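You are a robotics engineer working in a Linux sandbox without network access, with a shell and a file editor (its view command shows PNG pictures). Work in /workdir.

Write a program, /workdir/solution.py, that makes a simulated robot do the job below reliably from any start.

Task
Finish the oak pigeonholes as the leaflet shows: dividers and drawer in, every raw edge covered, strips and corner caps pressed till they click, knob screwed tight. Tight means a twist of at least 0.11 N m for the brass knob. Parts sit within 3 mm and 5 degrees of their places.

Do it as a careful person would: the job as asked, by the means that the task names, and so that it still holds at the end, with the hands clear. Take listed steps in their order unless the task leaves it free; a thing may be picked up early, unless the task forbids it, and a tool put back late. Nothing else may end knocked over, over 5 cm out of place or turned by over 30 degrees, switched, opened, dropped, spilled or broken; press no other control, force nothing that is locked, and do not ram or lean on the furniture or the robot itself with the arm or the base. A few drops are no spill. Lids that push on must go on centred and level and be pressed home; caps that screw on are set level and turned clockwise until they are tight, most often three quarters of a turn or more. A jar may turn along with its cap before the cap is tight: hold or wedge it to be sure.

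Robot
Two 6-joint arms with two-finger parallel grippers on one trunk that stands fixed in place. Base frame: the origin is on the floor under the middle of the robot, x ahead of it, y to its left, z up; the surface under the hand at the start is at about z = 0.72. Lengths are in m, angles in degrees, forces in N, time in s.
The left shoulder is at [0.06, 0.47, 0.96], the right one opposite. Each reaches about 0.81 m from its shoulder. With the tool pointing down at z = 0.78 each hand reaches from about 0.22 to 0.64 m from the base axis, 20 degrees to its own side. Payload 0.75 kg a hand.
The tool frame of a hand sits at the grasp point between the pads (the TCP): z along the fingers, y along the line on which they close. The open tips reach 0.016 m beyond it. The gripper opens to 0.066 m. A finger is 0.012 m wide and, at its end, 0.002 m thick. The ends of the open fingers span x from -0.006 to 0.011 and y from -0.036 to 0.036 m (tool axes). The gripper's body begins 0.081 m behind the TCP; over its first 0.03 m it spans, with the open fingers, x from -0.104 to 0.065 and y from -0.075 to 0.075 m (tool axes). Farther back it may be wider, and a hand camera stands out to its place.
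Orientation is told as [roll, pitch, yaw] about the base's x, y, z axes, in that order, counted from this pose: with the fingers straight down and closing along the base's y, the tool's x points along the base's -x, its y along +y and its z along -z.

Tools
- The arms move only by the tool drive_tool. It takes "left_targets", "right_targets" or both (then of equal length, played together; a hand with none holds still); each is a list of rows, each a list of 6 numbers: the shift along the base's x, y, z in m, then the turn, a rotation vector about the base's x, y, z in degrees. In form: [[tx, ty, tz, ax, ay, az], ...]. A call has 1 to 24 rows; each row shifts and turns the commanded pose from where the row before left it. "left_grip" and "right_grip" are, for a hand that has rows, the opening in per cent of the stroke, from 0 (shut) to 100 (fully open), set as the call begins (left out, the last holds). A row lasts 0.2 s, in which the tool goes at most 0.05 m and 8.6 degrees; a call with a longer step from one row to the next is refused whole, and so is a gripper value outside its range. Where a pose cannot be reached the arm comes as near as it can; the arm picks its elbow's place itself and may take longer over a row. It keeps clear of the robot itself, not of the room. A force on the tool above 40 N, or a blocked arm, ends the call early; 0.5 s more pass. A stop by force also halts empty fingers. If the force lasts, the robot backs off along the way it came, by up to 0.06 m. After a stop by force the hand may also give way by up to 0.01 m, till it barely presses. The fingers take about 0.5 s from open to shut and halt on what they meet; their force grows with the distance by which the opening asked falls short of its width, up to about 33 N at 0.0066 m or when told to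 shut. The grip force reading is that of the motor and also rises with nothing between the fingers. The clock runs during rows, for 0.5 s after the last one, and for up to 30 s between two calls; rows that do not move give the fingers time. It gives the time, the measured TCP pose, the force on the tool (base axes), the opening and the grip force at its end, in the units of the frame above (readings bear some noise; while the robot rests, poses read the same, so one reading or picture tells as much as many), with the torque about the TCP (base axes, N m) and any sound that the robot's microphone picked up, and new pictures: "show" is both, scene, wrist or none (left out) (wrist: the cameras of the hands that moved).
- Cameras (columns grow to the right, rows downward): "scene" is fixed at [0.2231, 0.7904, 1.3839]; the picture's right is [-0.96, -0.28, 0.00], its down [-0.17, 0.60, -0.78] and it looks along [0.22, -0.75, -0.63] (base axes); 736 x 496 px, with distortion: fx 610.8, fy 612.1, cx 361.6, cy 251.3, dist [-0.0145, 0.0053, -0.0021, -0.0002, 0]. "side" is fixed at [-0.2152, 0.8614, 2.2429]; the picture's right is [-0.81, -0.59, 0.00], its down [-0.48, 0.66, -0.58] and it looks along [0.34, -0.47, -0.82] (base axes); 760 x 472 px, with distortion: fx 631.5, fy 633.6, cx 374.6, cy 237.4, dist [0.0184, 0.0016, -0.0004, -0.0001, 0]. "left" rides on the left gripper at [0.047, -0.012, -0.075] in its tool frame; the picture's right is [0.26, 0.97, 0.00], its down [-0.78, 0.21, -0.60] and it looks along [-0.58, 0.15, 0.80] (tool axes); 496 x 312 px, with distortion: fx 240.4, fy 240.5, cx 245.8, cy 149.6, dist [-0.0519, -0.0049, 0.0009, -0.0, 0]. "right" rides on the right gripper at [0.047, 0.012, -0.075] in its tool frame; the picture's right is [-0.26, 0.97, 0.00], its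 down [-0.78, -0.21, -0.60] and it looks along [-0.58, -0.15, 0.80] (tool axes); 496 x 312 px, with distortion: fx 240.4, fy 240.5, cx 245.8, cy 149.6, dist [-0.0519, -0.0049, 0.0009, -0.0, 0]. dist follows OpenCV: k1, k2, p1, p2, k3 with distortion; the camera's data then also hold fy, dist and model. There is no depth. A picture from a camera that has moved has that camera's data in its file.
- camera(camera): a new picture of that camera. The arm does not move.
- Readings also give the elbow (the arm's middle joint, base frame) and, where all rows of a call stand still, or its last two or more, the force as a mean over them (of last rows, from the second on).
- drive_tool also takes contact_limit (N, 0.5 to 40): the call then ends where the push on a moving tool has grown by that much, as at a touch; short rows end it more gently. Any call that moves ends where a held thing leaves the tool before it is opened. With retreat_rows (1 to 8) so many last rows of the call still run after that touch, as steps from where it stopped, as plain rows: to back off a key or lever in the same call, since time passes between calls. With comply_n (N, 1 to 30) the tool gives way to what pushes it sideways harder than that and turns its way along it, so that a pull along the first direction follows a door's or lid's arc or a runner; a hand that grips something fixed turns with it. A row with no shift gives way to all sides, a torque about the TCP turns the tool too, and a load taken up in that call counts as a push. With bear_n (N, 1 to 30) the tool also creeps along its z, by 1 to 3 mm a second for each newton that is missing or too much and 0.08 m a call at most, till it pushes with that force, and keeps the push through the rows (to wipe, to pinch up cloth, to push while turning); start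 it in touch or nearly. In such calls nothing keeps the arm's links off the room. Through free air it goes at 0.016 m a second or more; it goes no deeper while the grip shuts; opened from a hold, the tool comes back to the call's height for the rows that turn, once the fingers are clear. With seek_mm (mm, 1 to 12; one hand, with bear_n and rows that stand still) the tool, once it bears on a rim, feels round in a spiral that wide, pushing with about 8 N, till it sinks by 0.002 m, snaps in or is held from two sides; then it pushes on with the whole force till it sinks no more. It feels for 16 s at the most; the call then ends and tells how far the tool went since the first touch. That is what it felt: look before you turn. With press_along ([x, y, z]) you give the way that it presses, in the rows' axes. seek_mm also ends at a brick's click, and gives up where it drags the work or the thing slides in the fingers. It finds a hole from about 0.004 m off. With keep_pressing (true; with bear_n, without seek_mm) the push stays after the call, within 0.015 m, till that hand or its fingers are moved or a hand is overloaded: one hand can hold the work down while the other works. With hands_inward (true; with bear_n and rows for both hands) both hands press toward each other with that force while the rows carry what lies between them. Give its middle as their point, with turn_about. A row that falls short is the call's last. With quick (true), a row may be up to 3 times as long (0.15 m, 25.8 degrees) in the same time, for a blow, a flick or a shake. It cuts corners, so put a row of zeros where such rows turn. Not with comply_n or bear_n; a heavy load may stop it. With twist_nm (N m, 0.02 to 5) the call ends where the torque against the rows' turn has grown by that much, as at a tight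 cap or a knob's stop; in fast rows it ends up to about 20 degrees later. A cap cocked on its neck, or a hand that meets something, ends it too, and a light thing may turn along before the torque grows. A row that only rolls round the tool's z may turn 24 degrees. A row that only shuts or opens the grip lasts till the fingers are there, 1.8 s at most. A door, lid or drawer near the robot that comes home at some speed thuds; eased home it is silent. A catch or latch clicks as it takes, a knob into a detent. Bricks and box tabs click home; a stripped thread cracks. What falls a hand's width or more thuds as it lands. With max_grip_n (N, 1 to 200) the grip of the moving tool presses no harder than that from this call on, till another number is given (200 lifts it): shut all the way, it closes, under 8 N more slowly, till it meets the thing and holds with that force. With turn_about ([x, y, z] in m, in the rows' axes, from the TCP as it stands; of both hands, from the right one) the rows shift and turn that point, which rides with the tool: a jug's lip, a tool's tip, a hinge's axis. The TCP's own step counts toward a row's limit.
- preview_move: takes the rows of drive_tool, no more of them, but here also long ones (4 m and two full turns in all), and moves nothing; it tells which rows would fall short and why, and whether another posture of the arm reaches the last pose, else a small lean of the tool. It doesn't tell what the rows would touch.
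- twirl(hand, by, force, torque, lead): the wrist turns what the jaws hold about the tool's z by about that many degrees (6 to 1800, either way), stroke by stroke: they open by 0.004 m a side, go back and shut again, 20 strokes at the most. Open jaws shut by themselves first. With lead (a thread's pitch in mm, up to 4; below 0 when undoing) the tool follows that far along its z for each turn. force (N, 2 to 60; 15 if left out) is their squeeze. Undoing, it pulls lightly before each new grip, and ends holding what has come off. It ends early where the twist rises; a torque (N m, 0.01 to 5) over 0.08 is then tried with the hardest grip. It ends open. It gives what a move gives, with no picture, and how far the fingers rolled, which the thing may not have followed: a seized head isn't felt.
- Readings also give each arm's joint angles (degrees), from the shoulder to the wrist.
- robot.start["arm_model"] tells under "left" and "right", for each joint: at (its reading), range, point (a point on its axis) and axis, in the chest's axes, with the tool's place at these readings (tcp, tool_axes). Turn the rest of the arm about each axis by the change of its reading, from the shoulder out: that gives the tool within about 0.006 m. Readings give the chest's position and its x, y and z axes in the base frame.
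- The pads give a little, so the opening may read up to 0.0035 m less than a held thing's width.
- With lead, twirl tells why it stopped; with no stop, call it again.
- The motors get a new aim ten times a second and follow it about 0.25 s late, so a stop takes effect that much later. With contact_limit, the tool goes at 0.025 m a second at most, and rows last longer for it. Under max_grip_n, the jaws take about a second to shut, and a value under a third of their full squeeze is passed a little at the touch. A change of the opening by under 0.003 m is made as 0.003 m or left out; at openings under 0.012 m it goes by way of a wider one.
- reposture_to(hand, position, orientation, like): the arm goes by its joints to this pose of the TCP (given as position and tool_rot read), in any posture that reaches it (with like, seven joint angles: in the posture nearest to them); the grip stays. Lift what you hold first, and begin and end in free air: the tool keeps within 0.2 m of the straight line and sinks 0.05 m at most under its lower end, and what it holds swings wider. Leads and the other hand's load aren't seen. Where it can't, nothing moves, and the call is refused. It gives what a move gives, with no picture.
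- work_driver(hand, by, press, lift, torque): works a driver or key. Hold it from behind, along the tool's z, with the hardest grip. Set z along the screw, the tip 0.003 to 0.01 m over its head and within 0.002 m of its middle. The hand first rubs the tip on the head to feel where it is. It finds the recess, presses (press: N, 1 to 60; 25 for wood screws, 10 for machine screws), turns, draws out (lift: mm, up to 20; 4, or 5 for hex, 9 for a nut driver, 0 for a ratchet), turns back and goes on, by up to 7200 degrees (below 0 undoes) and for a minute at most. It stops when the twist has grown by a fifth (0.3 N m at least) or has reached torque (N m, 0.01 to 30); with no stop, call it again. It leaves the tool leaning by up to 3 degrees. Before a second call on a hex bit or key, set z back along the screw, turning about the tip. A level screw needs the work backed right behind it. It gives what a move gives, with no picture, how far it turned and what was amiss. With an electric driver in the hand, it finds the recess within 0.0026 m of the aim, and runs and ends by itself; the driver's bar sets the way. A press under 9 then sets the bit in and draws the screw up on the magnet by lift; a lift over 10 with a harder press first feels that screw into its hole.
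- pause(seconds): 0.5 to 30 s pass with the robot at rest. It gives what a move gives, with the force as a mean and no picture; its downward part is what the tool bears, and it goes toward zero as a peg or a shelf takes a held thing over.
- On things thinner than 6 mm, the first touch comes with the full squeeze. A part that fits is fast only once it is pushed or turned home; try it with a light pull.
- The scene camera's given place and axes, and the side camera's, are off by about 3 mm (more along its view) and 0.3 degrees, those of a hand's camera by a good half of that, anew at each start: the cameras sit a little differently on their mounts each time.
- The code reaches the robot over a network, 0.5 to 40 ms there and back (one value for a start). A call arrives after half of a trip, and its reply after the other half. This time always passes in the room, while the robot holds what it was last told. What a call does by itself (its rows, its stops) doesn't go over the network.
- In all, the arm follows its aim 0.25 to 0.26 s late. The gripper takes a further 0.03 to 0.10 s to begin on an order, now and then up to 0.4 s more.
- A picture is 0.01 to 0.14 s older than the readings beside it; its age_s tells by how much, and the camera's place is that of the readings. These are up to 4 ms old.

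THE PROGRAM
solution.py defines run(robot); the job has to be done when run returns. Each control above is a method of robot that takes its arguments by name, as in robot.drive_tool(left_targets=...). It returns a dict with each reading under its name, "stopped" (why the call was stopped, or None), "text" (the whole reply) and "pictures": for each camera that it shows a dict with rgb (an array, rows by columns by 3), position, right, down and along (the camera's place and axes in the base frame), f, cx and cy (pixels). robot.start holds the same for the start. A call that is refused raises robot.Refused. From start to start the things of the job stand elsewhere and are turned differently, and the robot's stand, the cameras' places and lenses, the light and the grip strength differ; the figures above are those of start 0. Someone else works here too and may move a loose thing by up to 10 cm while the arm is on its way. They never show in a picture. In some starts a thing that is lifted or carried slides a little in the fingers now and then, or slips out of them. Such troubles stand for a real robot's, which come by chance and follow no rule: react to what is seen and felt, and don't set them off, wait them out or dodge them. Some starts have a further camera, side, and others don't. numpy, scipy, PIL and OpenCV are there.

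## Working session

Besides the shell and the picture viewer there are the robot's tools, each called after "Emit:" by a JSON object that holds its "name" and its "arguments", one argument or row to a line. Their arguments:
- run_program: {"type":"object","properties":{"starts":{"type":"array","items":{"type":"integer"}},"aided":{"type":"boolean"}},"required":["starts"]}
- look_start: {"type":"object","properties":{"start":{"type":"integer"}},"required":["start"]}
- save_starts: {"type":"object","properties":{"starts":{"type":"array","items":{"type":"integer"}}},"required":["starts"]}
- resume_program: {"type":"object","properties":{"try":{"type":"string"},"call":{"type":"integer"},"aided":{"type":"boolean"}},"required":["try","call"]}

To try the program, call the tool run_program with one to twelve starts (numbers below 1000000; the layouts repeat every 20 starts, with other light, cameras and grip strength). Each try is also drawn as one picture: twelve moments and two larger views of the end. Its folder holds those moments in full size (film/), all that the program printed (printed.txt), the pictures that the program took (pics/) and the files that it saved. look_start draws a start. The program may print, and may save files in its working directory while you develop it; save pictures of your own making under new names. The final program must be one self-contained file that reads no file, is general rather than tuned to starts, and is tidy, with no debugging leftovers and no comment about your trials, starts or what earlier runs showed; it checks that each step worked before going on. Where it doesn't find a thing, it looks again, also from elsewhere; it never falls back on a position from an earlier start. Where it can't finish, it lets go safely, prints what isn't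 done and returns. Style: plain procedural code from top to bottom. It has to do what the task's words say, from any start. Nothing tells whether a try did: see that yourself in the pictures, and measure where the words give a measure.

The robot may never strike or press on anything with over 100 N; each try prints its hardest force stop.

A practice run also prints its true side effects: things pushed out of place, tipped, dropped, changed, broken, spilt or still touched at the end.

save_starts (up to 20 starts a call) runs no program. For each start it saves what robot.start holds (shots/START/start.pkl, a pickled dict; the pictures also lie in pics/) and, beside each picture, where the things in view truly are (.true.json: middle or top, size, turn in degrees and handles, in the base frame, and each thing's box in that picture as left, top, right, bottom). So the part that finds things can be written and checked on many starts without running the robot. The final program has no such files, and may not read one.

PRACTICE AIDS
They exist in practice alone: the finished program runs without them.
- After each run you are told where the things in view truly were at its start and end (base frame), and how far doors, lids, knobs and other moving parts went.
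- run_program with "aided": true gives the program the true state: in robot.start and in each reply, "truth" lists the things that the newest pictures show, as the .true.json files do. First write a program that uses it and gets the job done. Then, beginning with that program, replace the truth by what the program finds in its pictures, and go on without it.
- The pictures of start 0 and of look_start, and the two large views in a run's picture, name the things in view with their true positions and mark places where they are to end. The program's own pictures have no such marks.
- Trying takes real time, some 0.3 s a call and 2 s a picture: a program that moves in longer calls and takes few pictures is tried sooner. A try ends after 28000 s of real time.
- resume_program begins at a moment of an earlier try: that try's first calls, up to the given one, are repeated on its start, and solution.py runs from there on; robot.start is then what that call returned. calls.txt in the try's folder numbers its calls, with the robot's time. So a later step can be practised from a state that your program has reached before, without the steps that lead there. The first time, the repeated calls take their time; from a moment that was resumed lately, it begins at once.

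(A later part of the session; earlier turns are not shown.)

```bash
cd /workdir; cat src/h_job.py
```

```text
# ---------------------------------------------------------------- getting about and looking

TRAVEL_HEIGHT = 135.0
PARKED = {"left": tool_at((-90, 330, 210), 0), "right": tool_at((-90, -330, 210), 0)}
CARCASS_PLAY = spread(0.6, 0.6, 0.1, 0.02, 0.02, 0.15)
IN_NEST = spread(0.4, 0.4, 0.15, 0.2, 0.2, 0.6)
ASTRAY = spread(3, 3, 0.3, 0.2, 0.2, 3)


def travel_pose(cell, arm, T):
    """The pose above T at which the hand and its load pass over everything, drawn in if that is far out."""
    lowest = apply(T, TIP)[2]
    if arm["held"]:
        lowest = min(lowest, apply(T @ arm["grasp"], (0, 0, -cell["parts"][arm["held"]]["foot"][2]))[2])
    T = raised(T, max(TRAVEL_HEIGHT - lowest, 0))
    way = to_shoulder(arm, T)
    return pose(*way[:2] * max(1 - 578 / np.linalg.norm(way), 0)) @ T


def way_to(cell, arm, target):
    """Poses up, across and down to the target on which the wrist neither straightens nor runs out of turn, or None."""
    up, over = travel_pose(cell, arm, tool_pose(arm)), travel_pose(cell, arm, target)
    for higher, (gone, turned, spin) in product((0, 70), ((0.5, 0.5, 0), (0.8, 0, 0), (0.2, 1, 0), (0.5, 0.5, 180))):
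        via = shifted(shifted(up, gap(over, up) * np.repeat((gone, turned), 3)), (0, 0, higher, 0, 0, spin))
        way = [up, via, over, target] if higher or spin or gone != turned else [up, over, target]
        try:
            joint_path(arm, way, 35, 7)
        except Trouble:
            continue
        return way
    return None


def travel(cell, arm, target, **options):
    """Takes the hand over everything to the target."""
    for _ in range(3):
        way = way_to(cell, arm, target)
        if way is None:
            break
        move(cell, arm, *way, **options)
        if np.linalg.norm(gap(target, tool_pose(arm))[:3]) < 12:
            return
    raise Trouble(f"the {arm['hand']} hand doesn't get to {np.round(target[:3, 3])}")


def call_up(cell, hand):
    """Gives one arm, with the other parked out of its way."""
    for other, arm in cell["arms"].items():
        if other != hand and np.linalg.norm(gap(PARKED[other], tool_pose(arm))[:3]) > 30:
            travel(cell, arm, PARKED[other])
    cell["arms"][hand]["cov"][BASE, BASE] += CARCASS_PLAY
    return cell["arms"][hand]


def look(cell, arm, at_carcass=False):
    """Takes a picture and corrects the hand and its load by it; gives the view, or None if nothing fitted."""
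    view = picture_from(cell, arm)
    known = [name for name in cell["bodies"] if name not in cell["loose"] and name != arm["held"]]
    good = at_carcass and locate_hand(cell, arm, view, ["carcass"] + cell["fitted"])
    good = good or locate_hand(cell, arm, view, known)
    if arm["held"]:
        locate_held(cell, arm, view)
    SNAP(cell)
    return view if good else None


def see_part(cell, arm, view, name, prior):
    """Corrects a part's pose from a hand's view: True if it is there, False if not, None if it is out of sight."""
    T, fitted, shown = fit_body(cell["bodies"], view, tool_pose(arm) @ arm["mount"], name, cell["bodies"][name][1], prior)
    NOTE("see", name, gap(T, cell["bodies"][name][1]), fitted, shown)
    if shown < 12:
        return None
    if fitted > 0.45 * shown:
        place_body(cell, name, T)
    return fitted > (0.45 if name in cell["loose"] else 0.25) * shown


def search_view(cell, view, camera, name):
    """Looks for a part that has been moved but still stands upright; tells whether it was found."""
    shape, last = cell["bodies"][name]
    found, most = None, 20
    for T in likely_poses(view, camera, shape, pose(*last[:2, 3], cell["parts"][name]["foot"][2]), 130, 5):
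        T, fitted, shown = fit_body(cell["bodies"], view, camera, name, T, ASTRAY)
        NOTE("search", name, to_step(T), fitted, shown)
        merit = fitted * (1.15 if T[:3, 0] @ last[:3, 0] > 0 else 1.0)
        if fitted > 0.55 * shown and merit > most:
            found, most = T, merit
    if found is not None:
        place_body(cell, name, found)
        cell["loose"].add(name)
    return found is not None


def search(cell, name):
    """Looks for a missing part from several sides."""
    x, y = cell["bodies"][name][1][:2, 3]
    arm = call_up(cell, "left" if y > 0 else "right")
    for dx, dy, yaw in ((-90, 0, 0), (-50, 60, -50), (-50, -60, 50), (-140, 0, 0), (-20, 0, 0)):
        spot = tool_at((max(x + dx, -150), y + dy, 220), yaw)
        if way_to(cell, arm, spot):
            travel(cell, arm, spot)
            view = look(cell, arm)
            if view and search_view(cell, view, tool_pose(arm) @ arm["mount"], name):
                return
    raise Trouble(f"the {name} is nowhere to be seen")


# ---------------------------------------------------------------- taking a part

def still_there(cell, arm, name):
    """Looks whether the part, and the loose things about it, are where they were thought to be."""
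    view = look(cell, arm)
    if not view:
        return None
    for other in [name] + sorted(cell["loose"] - {name}):
        if see_part(cell, arm, view, other, ASTRAY if other in cell["loose"] else IN_NEST) is False:
            search(cell, other)
            return False
    return True


def take(cell, arm, part, plan):
    """Picks the part up; tells whether that worked."""
    name, width = part["name"], part["size"][1]

    def above(height):
        return raised(cell["bodies"][name][1] @ inv(plan["grasp"]), height)

    travel(cell, arm, above(max(plan["depth"] + 35, 115 - apply(above(0), TIP)[2])), grip=width + OPEN_TO_TAKE)
    for height, stride in ((plan["depth"] + 14, 15), (0, 7)):
        if still_there(cell, arm, name) is False:
            return False
        move(cell, arm, above(height), stride=stride)
    look(cell, arm)
    if np.linalg.norm(gap(above(0), tool_pose(arm))[:3]) > 1.0:
        move(cell, arm, above(0))
    set_grip(cell, arm, 0)
    NOTE("grip", name, arm["width"], gap(tool_pose(arm), above(0)))
    if abs(arm["width"] - width + 1.2) > 2.5:
        set_grip(cell, arm, width + OPEN_TO_TAKE)
        move(cell, arm, above(plan["depth"] + 20), stride=10)
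        return False
    # The closing fingers centre the part and turn it square to their faces.
    off = to_step(pose(*-TIP) @ inv(tool_pose(arm)) @ cell["bodies"][name][1] @ inv(plan["grasp"]) @ pose(*TIP))
    arm["grasp"] = arm["grasped"] = pose(*TIP) @ from_step(off * (1, 0, 1, 0, 1, 0)) @ pose(*-TIP) @ plan["grasp"]
    arm["held"], arm["play"] = name, spread(0.5, 0.3, 0.4, 1.2, 0.25 if part["kind"] == "strip" else 1.0, 0.8)
    cell["loose"].discard(name)
    move(cell, arm, raised(tool_pose(arm), 20), stride=5)
    return True


# ---------------------------------------------------------------- putting a part in

SHIFTS = [(0, 0), (-1.2, -0.6), (0.8, 0.8), (-1.5, 0.8), (1, -1.2), (-2.5, -1.5), (0, 0), (-1, 1.5), (-3, 0)]
DETOURS = [(0, 0, 0), (0, 1.4, 0), (0, -1.4, 0), (0, 2.4, 0), (0, -2.4, 0), (-0.8, 0.7, 0.4), (0.8, -0.7, -0.4),
           (0.8, 0.7, -0.4), (-0.8, -0.7, 0.4), (1.6, 1.6, 0.3), (-1.6, -1.6, -0.3)]


def entry_tool(arm, part, plan, *where):
    return entry_pose(part, plan, *where) @ inv(arm["grasp"])


def guide(cell, arm, part, plan, where, force, **options):
    """Leads the held part toward an entry pose while its foot pushes with a force (toward the corner, and up)."""
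    force = (plan["seat"] @ pose(yaw=plan["yaw"]))[:3, :3] @ np.multiply(force, (*plan["lead"], 1))
    foot = apply(arm["grasp"], (apply(inv(arm["grasp"]), TIP)[0], 0, -part["foot"][2]))
    bear(cell, arm, (entry_tool(arm, part, plan, *where), force), point=foot, **options)
    NOTE("guide", np.array(where, float), to_step(inv(entry_pose(part, plan, 0, 0, 0)) @ cell["bodies"][part["name"]][1]), cell["reply"][arm["hand"] + "_force"])


def depth_in(cell, part, plan):
    """How deep the held part's foot is in its hole: a panel's at its higher end, else at the middle."""
    length, _, depth = part["foot"]
    ends = [(s * length / 2 * (part["kind"] != "strip"), 0, -depth) for s in (-1, 1)]
    ends = apply(cell["bodies"][part["name"]][1], ends)
    return plan["seat"][2, 3] - depth + part["travel"] - ends[:, 2].max()


def off_middle(cell, part, plan):
    """How far the held part's foot lies off the middle of its hole, toward the leading corner, and its skew."""
    foot = pose(z=-part["foot"][2], yaw=plan["yaw"])
    off = to_step(inv(plan["seat"] @ foot) @ cell["bodies"][part["name"]][1] @ foot)
    return np.r_[off[:2] * plan["lead"], off[5]]


def enter(cell, arm, part, plan, shift):
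    """Sets a corner of the tilted foot into the hole, slides it into the hole's corner and stands the part up."""
    short = shift - np.array(part["short"])
    move(cell, arm, entry_tool(arm, part, plan, *short, 20, 1, 1), stride=12)
    look(cell, arm, True)
    move(cell, arm, entry_tool(arm, part, plan, *short, 6 + 4 * (part["kind"] == "strip"), 1, 1), stride=5)
    for x, y, z, dip, roll, force in part["entry"]:
        where = short[0] if x is None else x, short[1] if y is None else y, z, dip, roll
        guide(cell, arm, part, plan, where, force, stride=1.5, turn=1.2)
    if part["kind"] == "strip":
        return rock_in(cell, arm, part, plan)
    depth = -part["entry"][-1][2]
    NOTE("level", part["name"], depth_in(cell, part, plan), "of", depth)
    if depth_in(cell, part, plan) < (0.4 if part["loose"] < 20 else 0.7) * depth:
        return False
    depth = min(part["loose"], 11)
    lower(cell, arm, part, plan, depth, 3)
    look(cell, arm, True)
    NOTE("entered", part["name"], depth_in(cell, part, plan), "of", depth)
    return depth_in(cell, part, plan) > 0.6 * depth


def rock_in(cell, arm, part, plan):
    """Rocks the held strip across its slot, so that it drops in; tells whether the slot holds it from both sides."""
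    for _ in range(3):
        play = 0.0
        for side in (1, -1):
            guide(cell, arm, part, plan, (1, 2.3 * side, -part["loose"]), (0.8, 1.2 * side, -3), stride=1.5)
            play += side * off_middle(cell, part, plan)[1]
        NOTE("rocked", part["name"], play, off_middle(cell, part, plan), depth_in(cell, part, plan))
        if play < 2.8 and depth_in(cell, part, plan) > 3.2:
            guide(cell, arm, part, plan, (0, 0, -part["loose"]), (0, 0, -2))
            return True
    return False


def lower(cell, arm, part, plan, goal, tries):
    """Lets the part down the middle of its hole to a depth; where it catches, it is eased up and aside."""
    aside, caught, side = np.zeros(3), 0, 1
    while caught < tries and depth_in(cell, part, plan) < goal - 1.5:
        depth, off = depth_in(cell, part, plan), off_middle(cell, part, plan)
        aim = min(depth + (6 if depth < 24 or caught else 25), goal + 0.5)
        side = -np.sign(off[1]) if caught == 1 else side
        detour = np.multiply(DETOURS[caught % len(DETOURS)], (1, side, 1)) * min(part["size"][1] / 16, part["loose"] / 12, 1)
        aside = detour - 0.6 * np.clip(off - aside, (-2, -2, -0.5), (2, 2, 0.5)) * (1, 1, part["loose"] > 20)
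        if caught and depth > 12:
            guide(cell, arm, part, plan, (*aside[:2], -max(depth - 4, 11), 0, 0, aside[2]), (0, 0, 1.5))
        push = 1 if depth < 9 else 2 * (caught > 2 and depth > 24)
        guide(cell, arm, part, plan, (*aside[:2], -aim, 0, 0, aside[2]), (0, 0, -push), stride=5)
        caught = caught + 1 if depth_in(cell, part, plan) < depth + 0.4 * (aim - depth) else 0
    return caught < tries


def press_held(cell, arm, part, plan):
    """Presses the held part harder and harder until it clicks; tells whether it is well down in its hole."""
    for force in (8, 12, 16) if part["kind"] == "cap" else (9, 14, 20):
        if "snap" not in cell["heard"]:
            guide(cell, arm, part, plan, (0, 0, -part["travel"]), (0, 0, -force))
    down = "snap" in cell["heard"] or depth_in(cell, part, plan) > part["travel"] - 2.5
    NOTE("pressed", part["name"], force, cell["heard"], off_middle(cell, part, plan), depth_in(cell, part, plan))
    guide(cell, arm, part, plan, (0, 0, -part["travel"]), (0, 0, 0))
    return down


def pressing_pose(arm, point):
    """The tool's pose with the edge of its fingertips on a point, leaning no more than the arm's reach demands."""
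    way = -to_shoulder(arm, tool_at(point, 0))
    for lean in range(10, 50, 5):
        T = pose(*point, np.degrees(np.arctan2(way[1], way[0])), -lean) @ DOWN @ pose(*-TIP_EDGE)
        if np.linalg.norm(to_shoulder(arm, T)) < EASY_REACH:
            break
    return T


def press_home(cell, arm, part, seat):
    """Presses on the part's top with the shut fingers; tells whether it clicked or, if it has no catch, is down."""
    clicks = part["kind"] != "drawer"
    for along in {"strip": (0, 0.3, -0.3), "cap": (0,), "drawer": (0.15, -0.15)}[part["kind"]]:
        spot = pressing_pose(arm, apply(seat, (along * part["size"][0], 0, 0)))
        travel(cell, arm, raised(spot, 22), grip=0)
        look(cell, arm, True)
        move(cell, arm, raised(spot, 3), stride=6)
        for force in (10, 15, 21, 27) if clicks else (3, 7, 12):
            bear(cell, arm, (spot, (0, 0, -force)), point=TIP_EDGE)
            NOTE("press", force, gap(tool_pose(arm), spot), cell["reply"][arm["hand"] + "_force"])
            home = "snap" in cell["heard"] if clicks else gap(tool_pose(arm), spot)[2] < 1.8
            if home:
                break
        bear(cell, arm, (raised(spot, 2), (0, 0, 0)), (raised(spot, 18), (0, 0, 0)), point=TIP_EDGE, stride=6)
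        if home:
            return True
    return False


def leave(cell, arm, part, plan):
    """Opens the fingers and lifts the hand off the part."""
    set_grip(cell, arm, part["size"][1] + OPEN_TO_LEAVE)
    arm["held"] = None
    place_body(cell, part["name"], raised(plan["seat"], 0.6 * (part["kind"] in CLICKING)))
    move(cell, arm, raised(tool_pose(arm), plan["depth"] + 14), stride=10)


def stand_down(cell, arm, part, plan):
    """Stands the held part on the board."""
    travel(cell, arm, raised(plan["seat"], 100) @ inv(arm["grasp"]))
    for height, stride in ((25, 15), (5, 6)):
        look(cell, arm)
        move(cell, arm, raised(plan["seat"], height) @ inv(arm["grasp"]), stride=stride)
    bear(cell, arm, (raised(plan["seat"], -1) @ inv(arm["grasp"]), (0, 0, -1)))
    leave(cell, arm, part, plan)
    cell["loose"].add(part["name"])


def seat_held(cell, arm, part, plan):
    """Takes the part that has entered its hole as far down as it is to go; tells whether it may be let go."""
    if part["loose"] > 20:
        if not lower(cell, arm, part, plan, part["loose"], 20) and depth_in(cell, part, plan) < part["loose"] - 5:
            raise Trouble(f"the {part['name']} sticks")
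        for push in (2, 0) if part["kind"] == "divider" else (0,):
            guide(cell, arm, part, plan, (0, 0, -part["loose"]), (0, 0, -push))
    elif part["kind"] in CLICKING and plan["final"]:
        return press_held(cell, arm, part, plan) or part["kind"] == "strip"
    elif part["kind"] == "cap":
        guide(cell, arm, part, plan, (0, 0, -4.5), (0, 0, 0))
    return True


def insert(cell, arm, part, plan):
    """Puts the held part into the plan's seat and leaves it there."""
    arm["cov"][BASE, BASE] += CARCASS_PLAY
    travel(cell, arm, travel_pose(cell, arm, entry_tool(arm, part, plan, 0, 0, 20, 1, 1)))
    look(cell, arm, True)
    for shift in SHIFTS:
        if enter(cell, arm, part, plan, shift) and seat_held(cell, arm, part, plan):
            return leave(cell, arm, part, plan)
        guide(cell, arm, part, plan, (0, 0, 15), (0, 0, 0), stride=4)
    raise Trouble(f"the {part['name']} doesn't go in")


def carry(cell, arm, part, plan):
    """Takes the part to the plan's seat; tells whether it got there."""
    name, start = part["name"], cell["bodies"][part["name"]][1]
    try:
        if not take(cell, arm, part, plan):
            return False
        cell["heard"] = ""
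        (stand_down if plan["place"] is STAND else insert)(cell, arm, part, plan)
    except Slipped as trouble:
        print(trouble)
        arm["held"] = None
        place_body(cell, name, start)
        cell["loose"].add(name)
        return False
    return True


def fit_part(cell, part):
    """Takes a part home, by way of the other hand where one doesn't reach."""
    name = part["name"]
    for _ in range(8):
        plan = plan_carry(cell, part)
        NOTE("PLAN", name, plan["dev"], plan["final"])
        arm = call_up(cell, plan["hand"])
        if not carry(cell, arm, part, plan):
            continue
        home = plan["final"] and part["kind"] in ("divider", "knob")
        if part["kind"] in CLICKING and "snap" in cell["heard"]:
            twin = next(other for other in cell["parts"].values() if other["home"] is plan["place"])
            twin["home"], part["home"], home = part["home"], twin["home"], True
        if home or plan["final"] and press_home(cell, arm, part, plan["seat"]):
            place_body(cell, name, plan["seat"])
            cell["fitted"].append(name)
            return
        CHECK(cell, "staged " + name)
    raise Trouble(f"the {name} doesn't get home")


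# ---------------------------------------------------------------- the knob

STROKE, KNOB_OPENING = 176.0, 38.0
FREE_TURN = 5.75 * 360
TIGHT_READING = 0.25


def roll(cell, arm, angle, pace, sink=0.0, **options):
    """Turns the last joint alone, with the aim lowered by some mm meanwhile; gives the angle turned and the reply."""
    start, before = arm["aim"], arm["joints"][5]
    aims = [raised(start, -sink) @ pose(yaw=yaw) for yaw in np.linspace(0, angle, int(np.ceil(abs(angle) / pace)) + 1)]
    reply = send(cell, arm, aims + [start @ pose(yaw=angle)], **options)
    return abs(arm["joints"][5] - before), reply


def nip_up(cell, arm):
    """Turns the gripped knob degree by degree; tells whether the twist rose to that of a tight knob."""
    for _ in range(30):
        twist = roll(cell, arm, 1.0, 1.0)[1][arm["hand"] + "_ft_torque"][2]
        NOTE("nip", arm["joints"][5], twist, cell["heard"])
        if twist > TIGHT_READING:
            return True
    return False


def tighten_knob(cell):
    """Turns the knob clockwise stroke by stroke, slowly toward the end of its thread, until it is tight."""
    home = cell["parts"]["knob"]["home"]

    def tool(yaw, height):
        return pose(*home[:2, 3], RIM + STRIP_HEAD + height, yaw) @ DOWN @ pose(z=-TIP[2])

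    arm = call_up(cell, min(cell["arms"], key=lambda hand: np.linalg.norm(to_shoulder(cell["arms"][hand], home @ DOWN))))
    ahead = np.degrees(np.arctan2(*-to_shoulder(arm, tool(0, 0))[1::-1]))
    travel(cell, arm, tool(ahead, 45), grip=KNOB_OPENING + 8)
    look(cell, arm, True)
    move(cell, arm, tool(ahead + STROKE / 2, 45))
    total, tight = 0.0, False
    for _ in range(26):
        start = tool(ahead + STROKE / 2, max(12 - total / 600, 8.5))
        look(cell, arm, True)
        for _ in range(3):
            if np.any(np.abs(gap(start, tool_pose(arm))[:3]) > (1.3, 1.3, 3)):
                move(cell, arm, start, stride=8)
        set_grip(cell, arm, 0)
        NOTE("knob gripped", total, arm["width"], gap(tool_pose(arm), start), cell["reply"][arm["hand"] + "_ft_torque"])
        if arm["width"] < 20:
            raise Trouble("the knob is not on the drawer")
        before, free = arm["joints"][5], FREE_TURN - total
        angle, pace, twist = (min(free, STROKE), 8, 0.15) if free > 20 else (STROKE - 30, 2, 0.08)
        turned, reply = roll(cell, arm, angle, pace, 3.0, twist_nm=twist)
        NOTE("knob turned", turned, arm["width"], gap(tool_pose(arm), start), cell["reply"][arm["hand"] + "_ft_torque"], reply["stopped"], cell["heard"])
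        total += turned
        tight = bool(reply["stopped"]) and nip_up(cell, arm)
        set_grip(cell, arm, KNOB_OPENING)
        if tight:
            break
        roll(cell, arm, -abs(arm["joints"][5] - before), 8)
    move(cell, arm, raised(tool_pose(arm), 40), stride=10)
    move(cell, arm, tool(ahead, 45))
    view = look(cell, arm, True)
    if view:
        see_part(cell, arm, view, "knob", spread(0.6, 0.6, 3, 0.5, 0.5, 0.5))
    if not tight or cell["bodies"]["knob"][1][2, 3] > home[2, 3] + 4.5:
        raise Trouble("the knob doesn't screw down tight")


# ---------------------------------------------------------------- the job

def find_start(cell):
    """Finds the kit with the fixed cameras, then each hand with its own."""
    pictures = {name: picture for name, picture in cell["reply"]["pictures"].items() if name not in cell["arms"]}
    for swing in (0, -30, 25, None):
        kits = (find_kit(cell["bodies"], picture) for picture in pictures.values())
        kit = next((kit for kit in kits if kit is not None), None)
        if kit is not None:
            break
        if swing is None:
            raise Trouble("the kit is nowhere to be seen")
        for arm in cell["arms"].values():
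            move(cell, arm, forward(arm["geometry"], np.array([swing, 0, 85, 0, 85, swing]))[0])
        pictures = {name: cell["robot"].camera(camera=name)["pictures"][name] for name in pictures}
    for arm in cell["arms"].values():
        arm["base"] = inv(kit)
        move(cell, arm, PARKED[arm["hand"]])
    for (hand, arm), side in zip(cell["arms"].items(), (1, -1)):
        seen = 0
        for x, y, yaw in ((-120, 200, -30), (-90, 330, 0), (-130, 260, -15), (-60, 280, -50), (-90, 330, 0)):
            move(cell, arm, tool_at((x, side * y, 200), side * yaw))
            seen += look(cell, arm) is not None
            if seen == 2:
                break
        else:
            raise Trouble(f"the {hand} hand's camera doesn't find the kit")


def let_go(cell, arm):
    """Frees a hand: a part that isn't in a hole is first set down on the board."""
    if arm["held"]:
        part = cell["parts"][arm["held"]]
        if apply(tool_pose(arm) @ arm["grasp"], (0, 0, -part["foot"][2]))[2] > RIM + 2:
            seats = (pose(*STAND[:2, 3], part["foot"][2], yaw) for yaw in (90, -90))
            seat = min(seats, key=lambda T: np.linalg.norm(to_shoulder(arm, T @ inv(arm["grasp"]))))
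            return stand_down(cell, arm, part, {"seat": seat, "depth": part["depths"][0]})
    arm["held"] = None
    set_grip(cell, arm, arm["width"] + OPEN_TO_LEAVE)


def run(robot):
    parts = kit_parts()
    cell = {"robot": robot, "reply": robot.start, "heard": "", "parts": parts, "bodies": kit_bodies(parts),
            "fitted": [], "loose": {"drawer"}, "arms": {hand: new_arm(robot.start, hand) for hand in PARKED}}
    for hand, arm in cell["arms"].items():
        calibrate_mount(arm, robot.start["pictures"][hand])
    try:
        find_start(cell)
    except (Trouble, robot.Refused) as trouble:
        print(f"Nothing is done: {trouble}.")
        return
    try:
        for part in parts.values():
            fit_part(cell, part)
            CHECK(cell, part["name"])
        tighten_knob(cell)
        print("The pigeonholes are finished.")
    except (Trouble, robot.Refused) as trouble:
        missing = [name for name in parts if name not in cell["fitted"]]
        print(f"Stopped: {trouble}. Not done: {', '.join(missing + ['tightening the knob'])}.")
        CHECK(cell, "failed")
    for hand, arm in cell["arms"].items():
        try:
            let_go(cell, arm)
            travel(cell, arm, PARKED[hand])
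        except (Trouble, robot.Refused) as trouble:
            print(f"The {hand} hand isn't clear: {trouble}.")
```

```bash
cd /workdir; cat src/a_head.py src/b_shapes.py src/f_move.py src/g_plan.py; cat dev/harness.py dev/lg.sh
```

```text
"""Assembles the oak pigeonholes with two arms, guided by the hand cameras.

Lengths are in mm and poses are 4 x 4 matrices.  The kit frame lies on the
packing board under the middle of the carcass: x toward the carcass's TOP,
z up.  Each picture is matched against a drawing of the kit, which tells where
the camera and the part in the fingers really are.
"""
from itertools import product

import cv2
import numpy as np
from scipy import ndimage
from scipy.spatial.transform import Rotation


class Trouble(Exception):
    """A step did not work."""


class Slipped(Trouble):
    """The part has left the fingers."""


# ---------------------------------------------------------------- poses

def pose(x=0.0, y=0.0, z=0.0, yaw=0.0, pitch=0.0, roll=0.0):
    T = np.eye(4)
    T[:3, :3] = Rotation.from_euler("ZYX", [yaw, pitch, roll], degrees=True).as_matrix()
    T[:3, 3] = x, y, z
    return T


def inv(T):
    out = np.eye(4)
    out[:3, :3] = T[:3, :3].T
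    out[:3, 3] = -T[:3, :3].T @ T[:3, 3]
    return out


def apply(T, points):
    return np.asarray(points, float) @ T[:3, :3].T + T[:3, 3]


def from_step(v):
    """The pose of a shift (mm) and a rotation vector (degrees)."""
    T = np.eye(4)
    T[:3, :3] = Rotation.from_rotvec(np.radians(v[3:6])).as_matrix()
    T[:3, 3] = v[:3]
    return T


def to_step(T):
    return np.r_[T[:3, 3], np.degrees(Rotation.from_matrix(T[:3, :3]).as_rotvec())]


def step_map(T):
    """Turns a small step in the frame T into the same step in T's parent frame."""
    R = T[:3, :3]
    A = np.zeros((6, 6))
    A[:3, :3] = A[3:, 3:] = R
    A[:3, 3:] = np.radians(np.cross(T[:3, 3], R.T).T)
    return A


def spread(*sigmas):
    return np.diag(np.square(np.array(sigmas, float)))



# ---------------------------------------------------------------- the drawing of the kit

TABLE_TOP = 720.0
RIM = 90.0
STRIP_HEAD = 8.0
SIDES = [(s, t) for s in (-1, 1) for t in (-1, 1)]


def carcass_shape():
    groove, slot, cuts = [RAW_SIDE, RAW_SIDE, WHITE], [SLOT] * 3, []
    for s, t in SIDES:
        cuts.append(((s * 94, t * 47.5 - 8.5, 6), (s * 97, t * 47.5 + 8.5, RIM), groove))
        cuts.append(((t * 32 - 6.5, s * 134.45, 6), (t * 32 + 6.5, s * 137.45, RIM), groove))
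    for s in (-1, 1):
        cuts.append(((s * 102 - 2.5, -122.5, RIM - 9), (s * 102 + 2.5, 122.5, RIM), slot))
        cuts.append(((-82, s * 142.45 - 2.5, RIM - 9), (82, s * 142.45 + 2.5, RIM), slot))
    hollow = ((-94, -134.45, 6), (94, 134.45, RIM), [OAK, OAK, WHITE])
    walls = [((s * x, s * y, 0), (s * 110, s * 150.45, RIM)) for s in (-1, 1) for x, y in ((94, -150), (-110, 134.45))]
    return make_shape([block((-110, -150.45, 0), (110, 150.45, RIM), [OAK, OAK, RAW], cuts + [hollow] + cuts[:8]),
                       block((25, -25, 6), (75, 25, 6.1), [LABEL] * 3)],
                      [drum((s * 102, t * 142.45, RIM), 3.4, 0, [HOLE] * 2) for s, t in SIDES], walls)


def divider_shape(length, thickness, slot, grooved):
    y = thickness / 2
    cuts = [((t * 32 - 6.5, s * y, -84), (t * 32 + 6.5, s * (y - 3), 0), [RAW_SIDE] * 3) for s, t in SIDES if grooved]
    cuts.append(((-slot / 2, -2.5, -9), (slot / 2, 2.5, 0), [SLOT] * 3))
    return make_shape([block((-length / 2, -y, -84), (length / 2, y, 0), [RAW_SIDE, OAK, RAW], cuts)])


def strip_shape(length, width):
    return make_shape([block((-length / 2, -width / 2, -STRIP_HEAD), (length / 2, width / 2, 0),
                             [STRIP_SIDE, STRIP_SIDE, STRIP], radius=1.0)])


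def cap_shape():
    return make_shape([block((-8, -8, -10), (8, 8, 0), [BRASS_SIDE, BRASS_SIDE, BRASS], radius=1.7)])


def drawer_shape():
    hollow = ((-34.5, -23, -88), (34.5, 27, -16), [INSIDE] * 3)
    return make_shape([block((-38.5, -27, -12), (38.5, 27, 0), [OAK, OAK, FRONT], radius=0.5),
                       block((-38.4, -26.9, -92), (38.4, 26.9, -12), [GREY] * 3, [hollow])],
                      [drum((0, 0, 0), 3.2, 0, [HOLE] * 2)])


def knob_shape():
    return make_shape([], [drum((0, 0, 0), 12, 10.5, [BRASS_SIDE, BRASS], 1.0),
                           drum((0, 0, -10.5), 5, 9, [BRASS_SIDE] * 2), drum((0, 0, -19.5), 8, 2, [BRASS_SIDE] * 2)])


def board_shape(parts):
    blocks = [block((-175, -430, -18), (175, 430, 0), [BOARD_SIDE, BOARD_SIDE, BOARD]),
              block((-180, -3000, -40), (3000, 3000, -18), [TABLE] * 3)]
    for s, t in SIDES:
        corner = (s * 122.8, t * 163.2, 0)
        blocks.append(block(corner, (s * 81.4, t * 151.9, 12), [RAW_SIDE, RAW_SIDE, BRACKET]))
        blocks.append(block(corner, (s * 111.5, t * 121.8, 12), [RAW_SIDE, RAW_SIDE, BRACKET]))
    for part in parts:
        if part["kind"] == "strip":
            (x, y, top), reach = part["nest"][:3, 3], np.array(part["size"]) / 2 - 3
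            blocks.append(block(np.r_[(x, y) - reach, 0], np.r_[(x, y) + reach, top - STRIP_HEAD], [REST] * 3))
    holes = [drum(part["nest"][:3, 3] * (1, 1, 0), 3.4, 0, [HOLE] * 2) for part in parts
             if part["kind"] in ("cap", "knob")]
    return make_shape(blocks, holes)


def kit_parts():
    """The parts in the leaflet's order.

    A part's origin is the middle of its top and its length lies along x.  Its
    foot (length, width, depth under the top) is what goes into the carcass,
    its nest is where it is packed and its home is where it belongs.
    """
    parts = {}

    def add(name, kind, size, foot, shape, nest, home):
        parts[name] = {"name": name, "kind": kind, "size": size, "foot": foot, "shape": shape, "nest": nest,
                       "home": home, **HANDLING[kind]}

    upright, short = divider_shape(192.8, 16, 164, True), divider_shape(83.7, 12, 55, False)
    for name, y, home in (("left upright", 390, 47.5), ("right upright", 340, -47.5)):
        add(name, "divider", (192.8, 16), (192.8, 16, 84), upright, pose(50, y, 72), pose(0, home, RIM))
    for name, nest, home in (("middle divider", (105, 290), (-32, 0)), ("right divider", (105, 240), (32, -94.95)),
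                             ("left divider", (-5, 290), (32, 94.95))):
        add(name, "divider", (83.7, 12), (83.7, 12, 84), short, pose(*nest, 72), pose(*home, RIM, 90))
    corners = {"far right": (1, -1), "near right": (-1, -1), "far left": (1, 1), "near left": (-1, 1)}
    for i, (corner, (s, t)) in enumerate(corners.items()):
        add(corner + " cap", "cap", (16, 16), (0, 6, 18), cap_shape(), pose(-115, 390 - 42 * i, 10),
            pose(s * 102, t * 142.45, RIM + 10))
    top = RIM + STRIP_HEAD
    for i, (wall, s) in enumerate({"far": 1, "near": -1}.items()):
        add(wall + " strip", "strip", (268, 16), (244, 4, 14), strip_shape(268, 16), pose(-5, -244 + 39 * i, 16),
            pose(s * 102, 0, top, 90))
    walls = {"left wall": 142.45, "left upright": 47.5, "right upright": -47.5, "right wall": -142.45}
    for i, (wall, y) in enumerate(walls.items()):
        add(wall + " strip", "strip", (187, 16), (163, 4, 14), strip_shape(187, 16), pose(-55, -283 - 39 * i, 16),
            pose(0, y, top))
    for i, divider in enumerate(["left divider", "middle divider", "right divider"]):
        add(divider + " strip", "strip", (78, 12), (54, 4, 14), strip_shape(78, 12), pose(110, -283 - 39 * i, 16),
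            parts[divider]["home"] @ pose(z=STRIP_HEAD))
    add("drawer", "drawer", (77, 54), (76.8, 53.8, 92), drawer_shape(), pose(-10, 225, 92), pose(-66, 0, top, -90))
    add("knob", "knob", (24, 24), (0, 5.5, 30.5), knob_shape(), pose(-115, 215, 21.5), pose(-66, 0, top + 21.5))
    return parts


def kit_bodies(parts):
    """The shapes of the kit as it is packed, with their poses."""
    bodies = {"board": (board_shape(parts.values()), pose()), "carcass": (carcass_shape(), pose())}
    bodies.update({name: (part["shape"], part["nest"]) for name, part in parts.items()})
    return bodies


# How each kind of part is handled.
#   depths, alongs, yaws: how far below its top, where along its length and which ways round it may be gripped
#   turns: which ways round it may sit
#   travel, loose: how deep its foot goes in, and how far of that it is simply lowered
#   dip, roll: how it is tilted as it enters (mm from end to end, degrees)
#   short: how far from the end and from the side of the hole its leading corner comes down
#   entry: that corner's way in; each stage is x, y (None: still short), z, the shares of dip and roll, and the push
MIDDLING = np.linspace(-0.24, 0.24, 9)
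PANEL_ENTRY = [(None, None, -2.5, 1, 1, (0, 0, 0)), (1.2, None, -2.5, 1, 1, (0.4, 0, 0)),
               (1.2, None, -3, 0, 1, (0.4, 0, -0.5)), (0.8, 0.8, -3.5, 0, 1, (0, 0.6, -0.5)),
               (0, 0.2, -5, 0, 0, (0, 0, -1.3))]
STRIP_ENTRY = [(None, None, -2, 1, 1, (0, 0, -2)), (None, 1, -3.8, 1, 1, (0, 1, -3)),
               (None, 0.5, -5.6, 1, 0, (0, 0.6, -3)), (None, -1.2, -5.6, 1, 0, (0, -0.8, -3)),
               (2, 0.3, -5.6, 0.8, 0, (1.4, 0, -3)), (1.5, 0, -5.4, 0, 0, (1.2, 0, -3))]
CAP_ENTRY = [(None, None, -1.5, 1, 1, (0, 0, -1)), (None, 0.8, -2.5, 0, 1, (0, 0.6, -1.5)),
             (0, 0.2, -5, 0, 0, (0, 0, -1.3))]
KNOB_ENTRY = [(None, None, -1.2, 1, 1, (0, 0, -1)), (None, 0.8, -2.2, 0, 1, (0, 0.6, -1.5)),
              (0, 0.2, -2.5, 0, 0, (0, 0, -1.3))]
HANDLING = {
    "divider": {"depths": (36, 29, 22), "alongs": MIDDLING, "yaws": (0, 180), "turns": (0, 180), "travel": 84,
                "loose": 84, "dip": 7, "roll": 20, "short": (2.5, 3), "entry": PANEL_ENTRY},
    "cap": {"depths": (7.7,), "alongs": (0,), "yaws": (0, 90, 180, 270), "turns": (0, 90, 180, 270), "travel": 8,
            "loose": 7, "dip": 0, "roll": 20, "short": (0, 1.4), "entry": CAP_ENTRY},
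    "strip": {"depths": (6.4,), "alongs": (0, 0.04, -0.04, 0.08, -0.08), "yaws": (0, 180), "turns": (0, 180), "travel": 6,
              "loose": 5.4, "dip": 9, "roll": 20, "short": (7, 2.2), "entry": STRIP_ENTRY},
    "drawer": {"depths": (8,), "alongs": (0,), "yaws": (0, 180), "turns": (0,), "travel": 92,
               "loose": 82, "dip": 7, "roll": 6, "short": (3, 3), "entry": PANEL_ENTRY},
    "knob": {"depths": (9,), "alongs": (0,), "yaws": (0, 45, 315), "turns": (0, 45, 90, 270, 315), "travel": 9,
             "loose": 3, "dip": 0, "roll": 18, "short": (0, 1), "entry": KNOB_ENTRY},
}
CLICKING = ("cap", "strip")


# ---------------------------------------------------------------- moving

JOINT_STRIDE = 13.0


def shifted(T, step):
    """The pose after a shift and a turn about its own origin, both in the parent's axes."""
    out = from_step(np.asarray(step, float))
    out[:3, :3] = out[:3, :3] @ T[:3, :3]
    out[:3, 3] += T[:3, 3]
    return out


def between(start, end, stride, turn):
    """Poses along the straight way, at most a stride (mm) and a turn (degrees) apart."""
    way = gap(end, start)
    count = max(1, int(np.ceil(max(np.linalg.norm(way[:3]) / stride, np.linalg.norm(way[3:]) / turn))))
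    return [shifted(start, way * (i + 1) / count) for i in range(count)]


def send(cell, arm, aims, **options):
    """Commands these poses (base frame) row by row; gives the reply."""
    rows, last = [], arm["aim"]
    for aim in aims:
        for T in between(last, aim, 49, 8.5):
            rows.append((gap(T, last) * (1e-3, 1e-3, 1e-3, 1, 1, 1)).tolist())
            last = T
    if "grip" in options:
        options[arm["hand"] + "_grip"] = float(np.clip(options.pop("grip") / 0.66, 0, 100))
    for first in range(0, len(rows), 24):
        reply = cell["robot"].drive_tool(**{arm["hand"] + "_targets": rows[first:first + 24]}, **options)
        take_readings(cell, reply)
        if reply["stopped"]:
            break
    arm["aim"] = last
    if reply["stopped"] or "out of reach" in reply["text"]:
        arm["slack"] = np.zeros(6)
        rest_aim(arm, 1.0)
    if reply["stopped"] and "left the tool" in reply["stopped"] and arm["held"]:
        raise Slipped(f"the {arm['held']} slipped out of the {arm['hand']} hand")
    if reply["stopped"] and "twist_nm" not in options:
        raise Trouble(f"the {arm['hand']} hand was stopped: {reply['stopped']}")
    return reply


def rest_aim(arm, trust):
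    """Draws the remembered aim toward the one that explains where the free arm has come to rest."""
    arm["aim"] = shifted(arm["aim"], trust * gap(aim_for(arm["geometry"], arm["joints"], arm["slack"]), arm["aim"]))


def joint_path(arm, targets, stride, turn, start=None):
    """Joint readings along straight lines through the targets, and the number of each one's target."""
    T = tool_pose(arm) if start is None else start
    path, legs = [joints_for(arm, T, arm["joints"])[0]], [0]
    low, high = arm["geometry"]["range"].T
    for leg, target in enumerate(targets):
        steps = between(T, target, stride, turn)
        for i, T in enumerate(steps):
            joints, miss = joints_for(arm, T, path[-1])
            straight = joints[2] < 22 or joints[4] < 11
            if miss > 0.1 or straight or np.any(joints < low + 2) or np.any(joints > high - 2):
                raise Trouble(f"the {arm['hand']} arm can't reach {np.round(target[:3, 3])}")
            count = int(np.abs(joints - path[-1]).max() / JOINT_STRIDE) + 2
            path.extend(np.linspace(path[-1], joints, count)[1:])
            legs.extend(np.linspace(legs[-1], leg + (i + 1) / len(steps), count)[1:])
    return path, legs


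def follow(cell, arm, path, forces, point, **options):
    """Leads the joints along a path in spite of droop and friction, while a point of the tool pushes with forces."""
    aims, last = [], path[0]
    for joints, force in zip(path[1:], forces[1:]):
        T, J, _ = forward(arm["geometry"], joints)
        force = force @ arm["base"][:3, :3]
        load = SOFTNESS * (np.degrees(force @ J[:3]) + np.cross(T[:3, :3] @ point, force) @ J[3:]) / 1000
        turning = np.abs(joints + load - last) > 0.06
        arm["slack"] = np.where(turning, np.sign(joints + load - last), arm["slack"])
        last = np.where(turning, joints + load, last)
        aims.append(aim_for(arm["geometry"], joints, arm["slack"], load))
    return send(cell, arm, aims + aims[-1:], **options)


def move(cell, arm, *targets, stride=35.0, turn=7.0, **options):
    """Takes the tool through free air by these true poses of the kit's frame."""
    path, _ = joint_path(arm, targets, stride, turn)
    reply = follow(cell, arm, path, np.zeros((len(path), 3)), TIP, **options)
    rest_aim(arm, 0.6)
    arm["target"], arm["force"] = None, np.zeros(3)
    NOTE("move", arm["hand"], gap(tool_pose(arm), targets[-1]))
    return reply


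def bear(cell, arm, *steps, point=TIP, stride=2.5, turn=1.0, **options):
    """Works in touch with things: each step is a pose to go toward and a force (N) to push with there."""
    targets, forces = zip(*steps)
    path, legs = joint_path(arm, targets, stride, turn, arm["target"])
    forces = np.array([arm["force"], *forces], float)
    forces = np.array([np.interp(legs, np.arange(len(forces)), column) for column in forces.T]).T
    arm["target"], arm["force"] = targets[-1], forces[-1]
    return follow(cell, arm, path, forces, point, **options)


def set_grip(cell, arm, width, **options):
    return send(cell, arm, [arm["aim"]], grip=width, **options)


def picture_from(cell, arm):
    reply = send(cell, arm, [arm["aim"]], show="wrist")
    return hand_view(arm, reply["pictures"][arm["hand"]])


def tool_at(point, yaw, lean=0.0):
    """The tool's pose with its fingertips at this point; a positive lean points them along the yaw's direction."""
    return pose(*point, yaw, -lean) @ DOWN @ pose(*-TIP)


# ---------------------------------------------------------------- planning how a part is carried

WRIST = np.array([0.0, 0.0, -200.0])
EASY_REACH, FULL_REACH = 555.0, 590.0
JOINT_MARGINS = (15, 7, 15, 15, 15, 15)
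PALM = np.array([(x, s * y, z) for x, y, z in ((-20, 75, -81), (20, 75, -81), (-104, 25, -81), (62, 28, -68))
                 for s in (-1, 1)], float)
STAND = pose(-152, 0, 84, 90)
OPEN_TO_TAKE, OPEN_TO_LEAVE = 14.0, 9.0


def raised(T, height):
    return pose(z=height) @ T


def to_shoulder(arm, T):
    """The way from the wrist to the shoulder when the tool has this pose."""
    return apply(arm["base"], arm["geometry"]["points"][1]) - apply(T, WRIST)


def reaches(arm, T):
    joints, miss = joints_for(arm, T, np.array([40.0, 20.0, 80.0, 0.0, 70.0, 40.0]))
    joints[5] = (joints[5] + 180) % 360 - 180
    low, high = arm["geometry"]["range"].T
    return miss < 0.1 and joints[4] > 15 and np.all(np.minimum(joints - low, high - joints) > JOINT_MARGINS)


def hand_is_clear(bodies, T, width):
    """Whether the hand keeps off all bodies at this pose and opening."""
    hulls = [(hull + (0, min(width, 66) / 2, 0)) * (1, side, 1) for hull in FINGER_HULLS for side in (-1, 1)] + [PALM]
    points = np.concatenate([np.linspace(a, b, 20) for hull in hulls for i, a in enumerate(hull) for b in hull[:i]])
    margin = np.clip(0.5 + 0.15 * (TIP[2] - points[:, 2]), 0.5, 4.0)
    for shape, place in bodies.values():
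        local = apply(inv(place) @ T, points)
        for lo, hi in shape["solids"]:
            if np.any(np.linalg.norm(local - np.clip(local, lo, hi), axis=1) < margin):
                return False
    return True


def entry_pose(part, plan, x, y, z, dip=0.0, roll=0.0, skew=0.0):
    """The part's pose with the leading corner of its foot this far from the corner of the hole's mouth.

    x and y count toward that corner; dip and roll are shares of the part's full tilt; skew is a turn in degrees.
    """
    (sx, sy), (length, width, depth) = plan["lead"], part["foot"]
    corner = pose(yaw=plan["yaw"]) @ pose(sx * length / 2, sy * width / 2, -depth)
    pitch = dip * np.degrees(part["dip"] / part["size"][0])
    tilt = pose(sx * x, sy * y, z, 0, sx * pitch, -sy * roll * part["roll"])
    return raised(plan["seat"], part["travel"]) @ pose(yaw=skew) @ corner @ tilt @ inv(corner)


def plan_fits(cell, part, start, plan):
    """Whether the arm reaches all poses of a plan and the hand keeps clear in them."""
    arm, to_tool, width = cell["arms"][plan["hand"]], inv(plan["grasp"]), part["size"][1]
    others = {name: body for name, body in cell["bodies"].items() if name != part["name"]}
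    take, tilted = start @ to_tool, entry_pose(part, plan, 0, 0, part["entry"][0][2], 1, 1) @ to_tool
    leave = entry_pose(part, plan, 0, 0, -part["loose"]) @ to_tool
    poses = [take, raised(take, 50), leave, raised(leave, part["loose"] + 10), raised(tilted, 25)]
    return (all(np.linalg.norm(to_shoulder(arm, T)) < FULL_REACH and reaches(arm, T) for T in poses)
            and hand_is_clear({**others, "part": (part["shape"], start)}, take, width + OPEN_TO_TAKE)
            and hand_is_clear(others, leave, width + OPEN_TO_LEAVE)
            and (part["kind"] not in CLICKING or hand_is_clear(others, raised(tilted, 1.5), width)))


def best_grip(cell, part, start, goal):
    """The easiest way for one hand to take a part from one pose to another, or None."""
    length, plans = part["size"][0], []
    bulk = length * part["size"][1] * part["foot"][2]
    alongs = np.multiply(part["alongs"], length)
    for depth, yaw, lean, along in product(part["depths"], part["yaws"], range(0, 45, 5), alongs):
        to_tool = pose(yaw=yaw) @ tool_at((along, 0, 6 * np.sin(np.radians(lean)) - depth), 0, lean)
        effort = (lean / 30) ** 2 + (along / length / 0.18) ** 2 + (bulk * along / 1.5e6) ** 2
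        effort += (part["depths"][0] - depth) / 12
        for (hand, arm), turn in product(cell["arms"].items(), part["turns"]):
            seat = goal @ pose(yaw=turn)
            tools = start @ to_tool, raised(seat, part["travel"]) @ to_tool
            ways = [to_shoulder(arm, T) for T in tools]
            if max(map(np.linalg.norm, ways)) < FULL_REACH:
                strain = sum((max(np.linalg.norm(way) - EASY_REACH, 0) / 20) ** 2 for way in ways)
                twist = sum(np.arctan2(way @ T[:3, 1], way @ T[:3, 0]) ** 2 for way, T in zip(ways, tools)) / 5
                lead = np.where(ways[1] @ (seat @ pose(yaw=yaw))[:3, :2] > 0, 1, -1)
                lead[0] *= -1 if part["kind"] == "strip" else 1
                plans.append({"cost": effort + strain + twist, "hand": hand, "grasp": inv(to_tool), "depth": depth,
                              "yaw": yaw, "seat": seat, "lead": lead, "place": goal, "final": goal is part["home"]})
                plans[-1]["dev"] = (hand, depth, yaw, lean, round(along), turn, [round(np.linalg.norm(w)) for w in ways])  # DEV
    plans.sort(key=lambda plan: plan["cost"])
    return next((plan for plan in plans if plan_fits(cell, part, start, plan)), None)


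def resting_places(cell, part):
    """Where one hand can leave a part for the other: free-standing, or loose in a like part's empty place."""
    if part["kind"] == "divider":
        return [STAND]
    return [other["home"] for name, other in cell["parts"].items()
            if name not in cell["fitted"] and other is not part and other["size"] == part["size"]]


def plan_carry(cell, part):
    """The next leg of a part's way home."""
    start = cell["bodies"][part["name"]][1]
    plans = [best_grip(cell, part, start, part["home"])]
    if not plans[0] or plans[0]["cost"] > 3.5:
        for place in resting_places(cell, part):
            first, second = best_grip(cell, part, start, place), best_grip(cell, part, place, part["home"])
            if first and second:
                plans.append({**first, "cost": first["cost"] + second["cost"] + 3})
    plans = [plan for plan in plans if plan]
    if not plans:
        raise Trouble(f"no hand can take the {part['name']} to its place")
    return min(plans, key=lambda plan: plan["cost"])
# dev-only: logging proxy, checkpoints
import pickle,time,copy,os,traceback
np.set_printoptions(precision=2,suppress=True,linewidth=250)
DEV={'n':0,'t0':time.time(),'log':False}
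def NOTE(*a):
    if DEV['log']:
        with open('log.txt','a') as o: print(DEV['n'],*[round(float(x),2) if isinstance(x,float) else x for x in a],file=o)
class Proxy:
    def __init__(s,robot): s._r=robot; s.start=robot.start; s.Refused=robot.Refused; DEV['log']=True
    def __getattr__(s,name):
        f=getattr(s._r,name)
        def call(**k):
            r=f(**k); DEV['n']+=1
            ex=[l for l in r['text'].split('\n') if not l.startswith(('left_','right_','chest','clock','left joints','right joints'))]
            if ex and name!='camera': NOTE('***',name,ex)
            DEV['last']=r
            with open('replies.pkl','ab') as o: pickle.dump((DEV['n'],name,k,r),o)
            return r
        return call
def slim(cell):
    return copy.deepcopy({k:v for k,v in cell.items() if k not in('robot','reply','bodies','parts')})|{'poses':{n:b[1].copy() for n,b in cell['bodies'].items()}}
def SNAP(cell,tag=''):
    if DEV['log']:
        with open('states.pkl','ab') as o: pickle.dump((DEV['n'],tag,slim(cell)),o)
def CHECK(cell,tag):
    SNAP(cell,'CHECK '+tag); NOTE('== CHECK',tag,'clock',cell['reply']['clock'],'real',round(time.time()-DEV['t0']),'cpu',round(time.process_time()))
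def stream(path):
    with open(path,'rb') as f:
        while True:
            try: yield pickle.load(f)
            except (EOFError,pickle.UnpicklingError): return
def fatten(s):
    parts=kit_parts(); B=kit_bodies(parts); cell=copy.deepcopy(s); poses=cell.pop('poses')
    cell['parts']=parts; cell['bodies']={n:(B[n][0],poses[n]) for n in poses}
    return cell
def RESUME(robot,run,call):
    import glob
    d=sorted(glob.glob(f'/workdir/runs/{run}*'))[0]
    s=[s for n,t,s in stream(d+'/states.pkl') if n==call][-1]
    cell=fatten(s); cell['robot']=Proxy(robot); cell['reply']=robot.start; DEV['n']=call
    return cell
def FRESH(robot):
    parts = kit_parts()
    cell = {"robot": Proxy(robot), "reply": robot.start, "heard": "", "parts": parts, "bodies": kit_bodies(parts),
            "fitted": [], "loose": {"drawer"}, "arms": {hand: new_arm(robot.start, hand) for hand in PARKED}}
    for hand, arm in cell["arms"].items():
        calibrate_mount(arm, robot.start["pictures"][hand])
    find_start(cell); CHECK(cell,'start')
    return cell
def START(): return int(os.getcwd().split('start')[-1])
def JOB(cell,only=None,knob=True):
    try:
        for name,part in cell['parts'].items():
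            if name not in cell['fitted'] and (only is None or name in only):
                fit_part(cell,part); CHECK(cell,name)
        if knob: tighten_knob(cell); CHECK(cell,'tight')
    except Exception:
        NOTE('FAILED',traceback.format_exc()); print(traceback.format_exc()[-300:]); CHECK(cell,'failed')
#!/bin/bash
# lg.sh RUN from to [grep -E pattern]
awk -v a=$2 -v b=$3 '$1+0>=a && $1+0<=b' /workdir/runs/$1*/log.txt | grep -E "${4:-.}" | tr -s ' ' | sed 's/\[ /[/g; s/ \]/]/g' | cut -c1-${W:-170}
```

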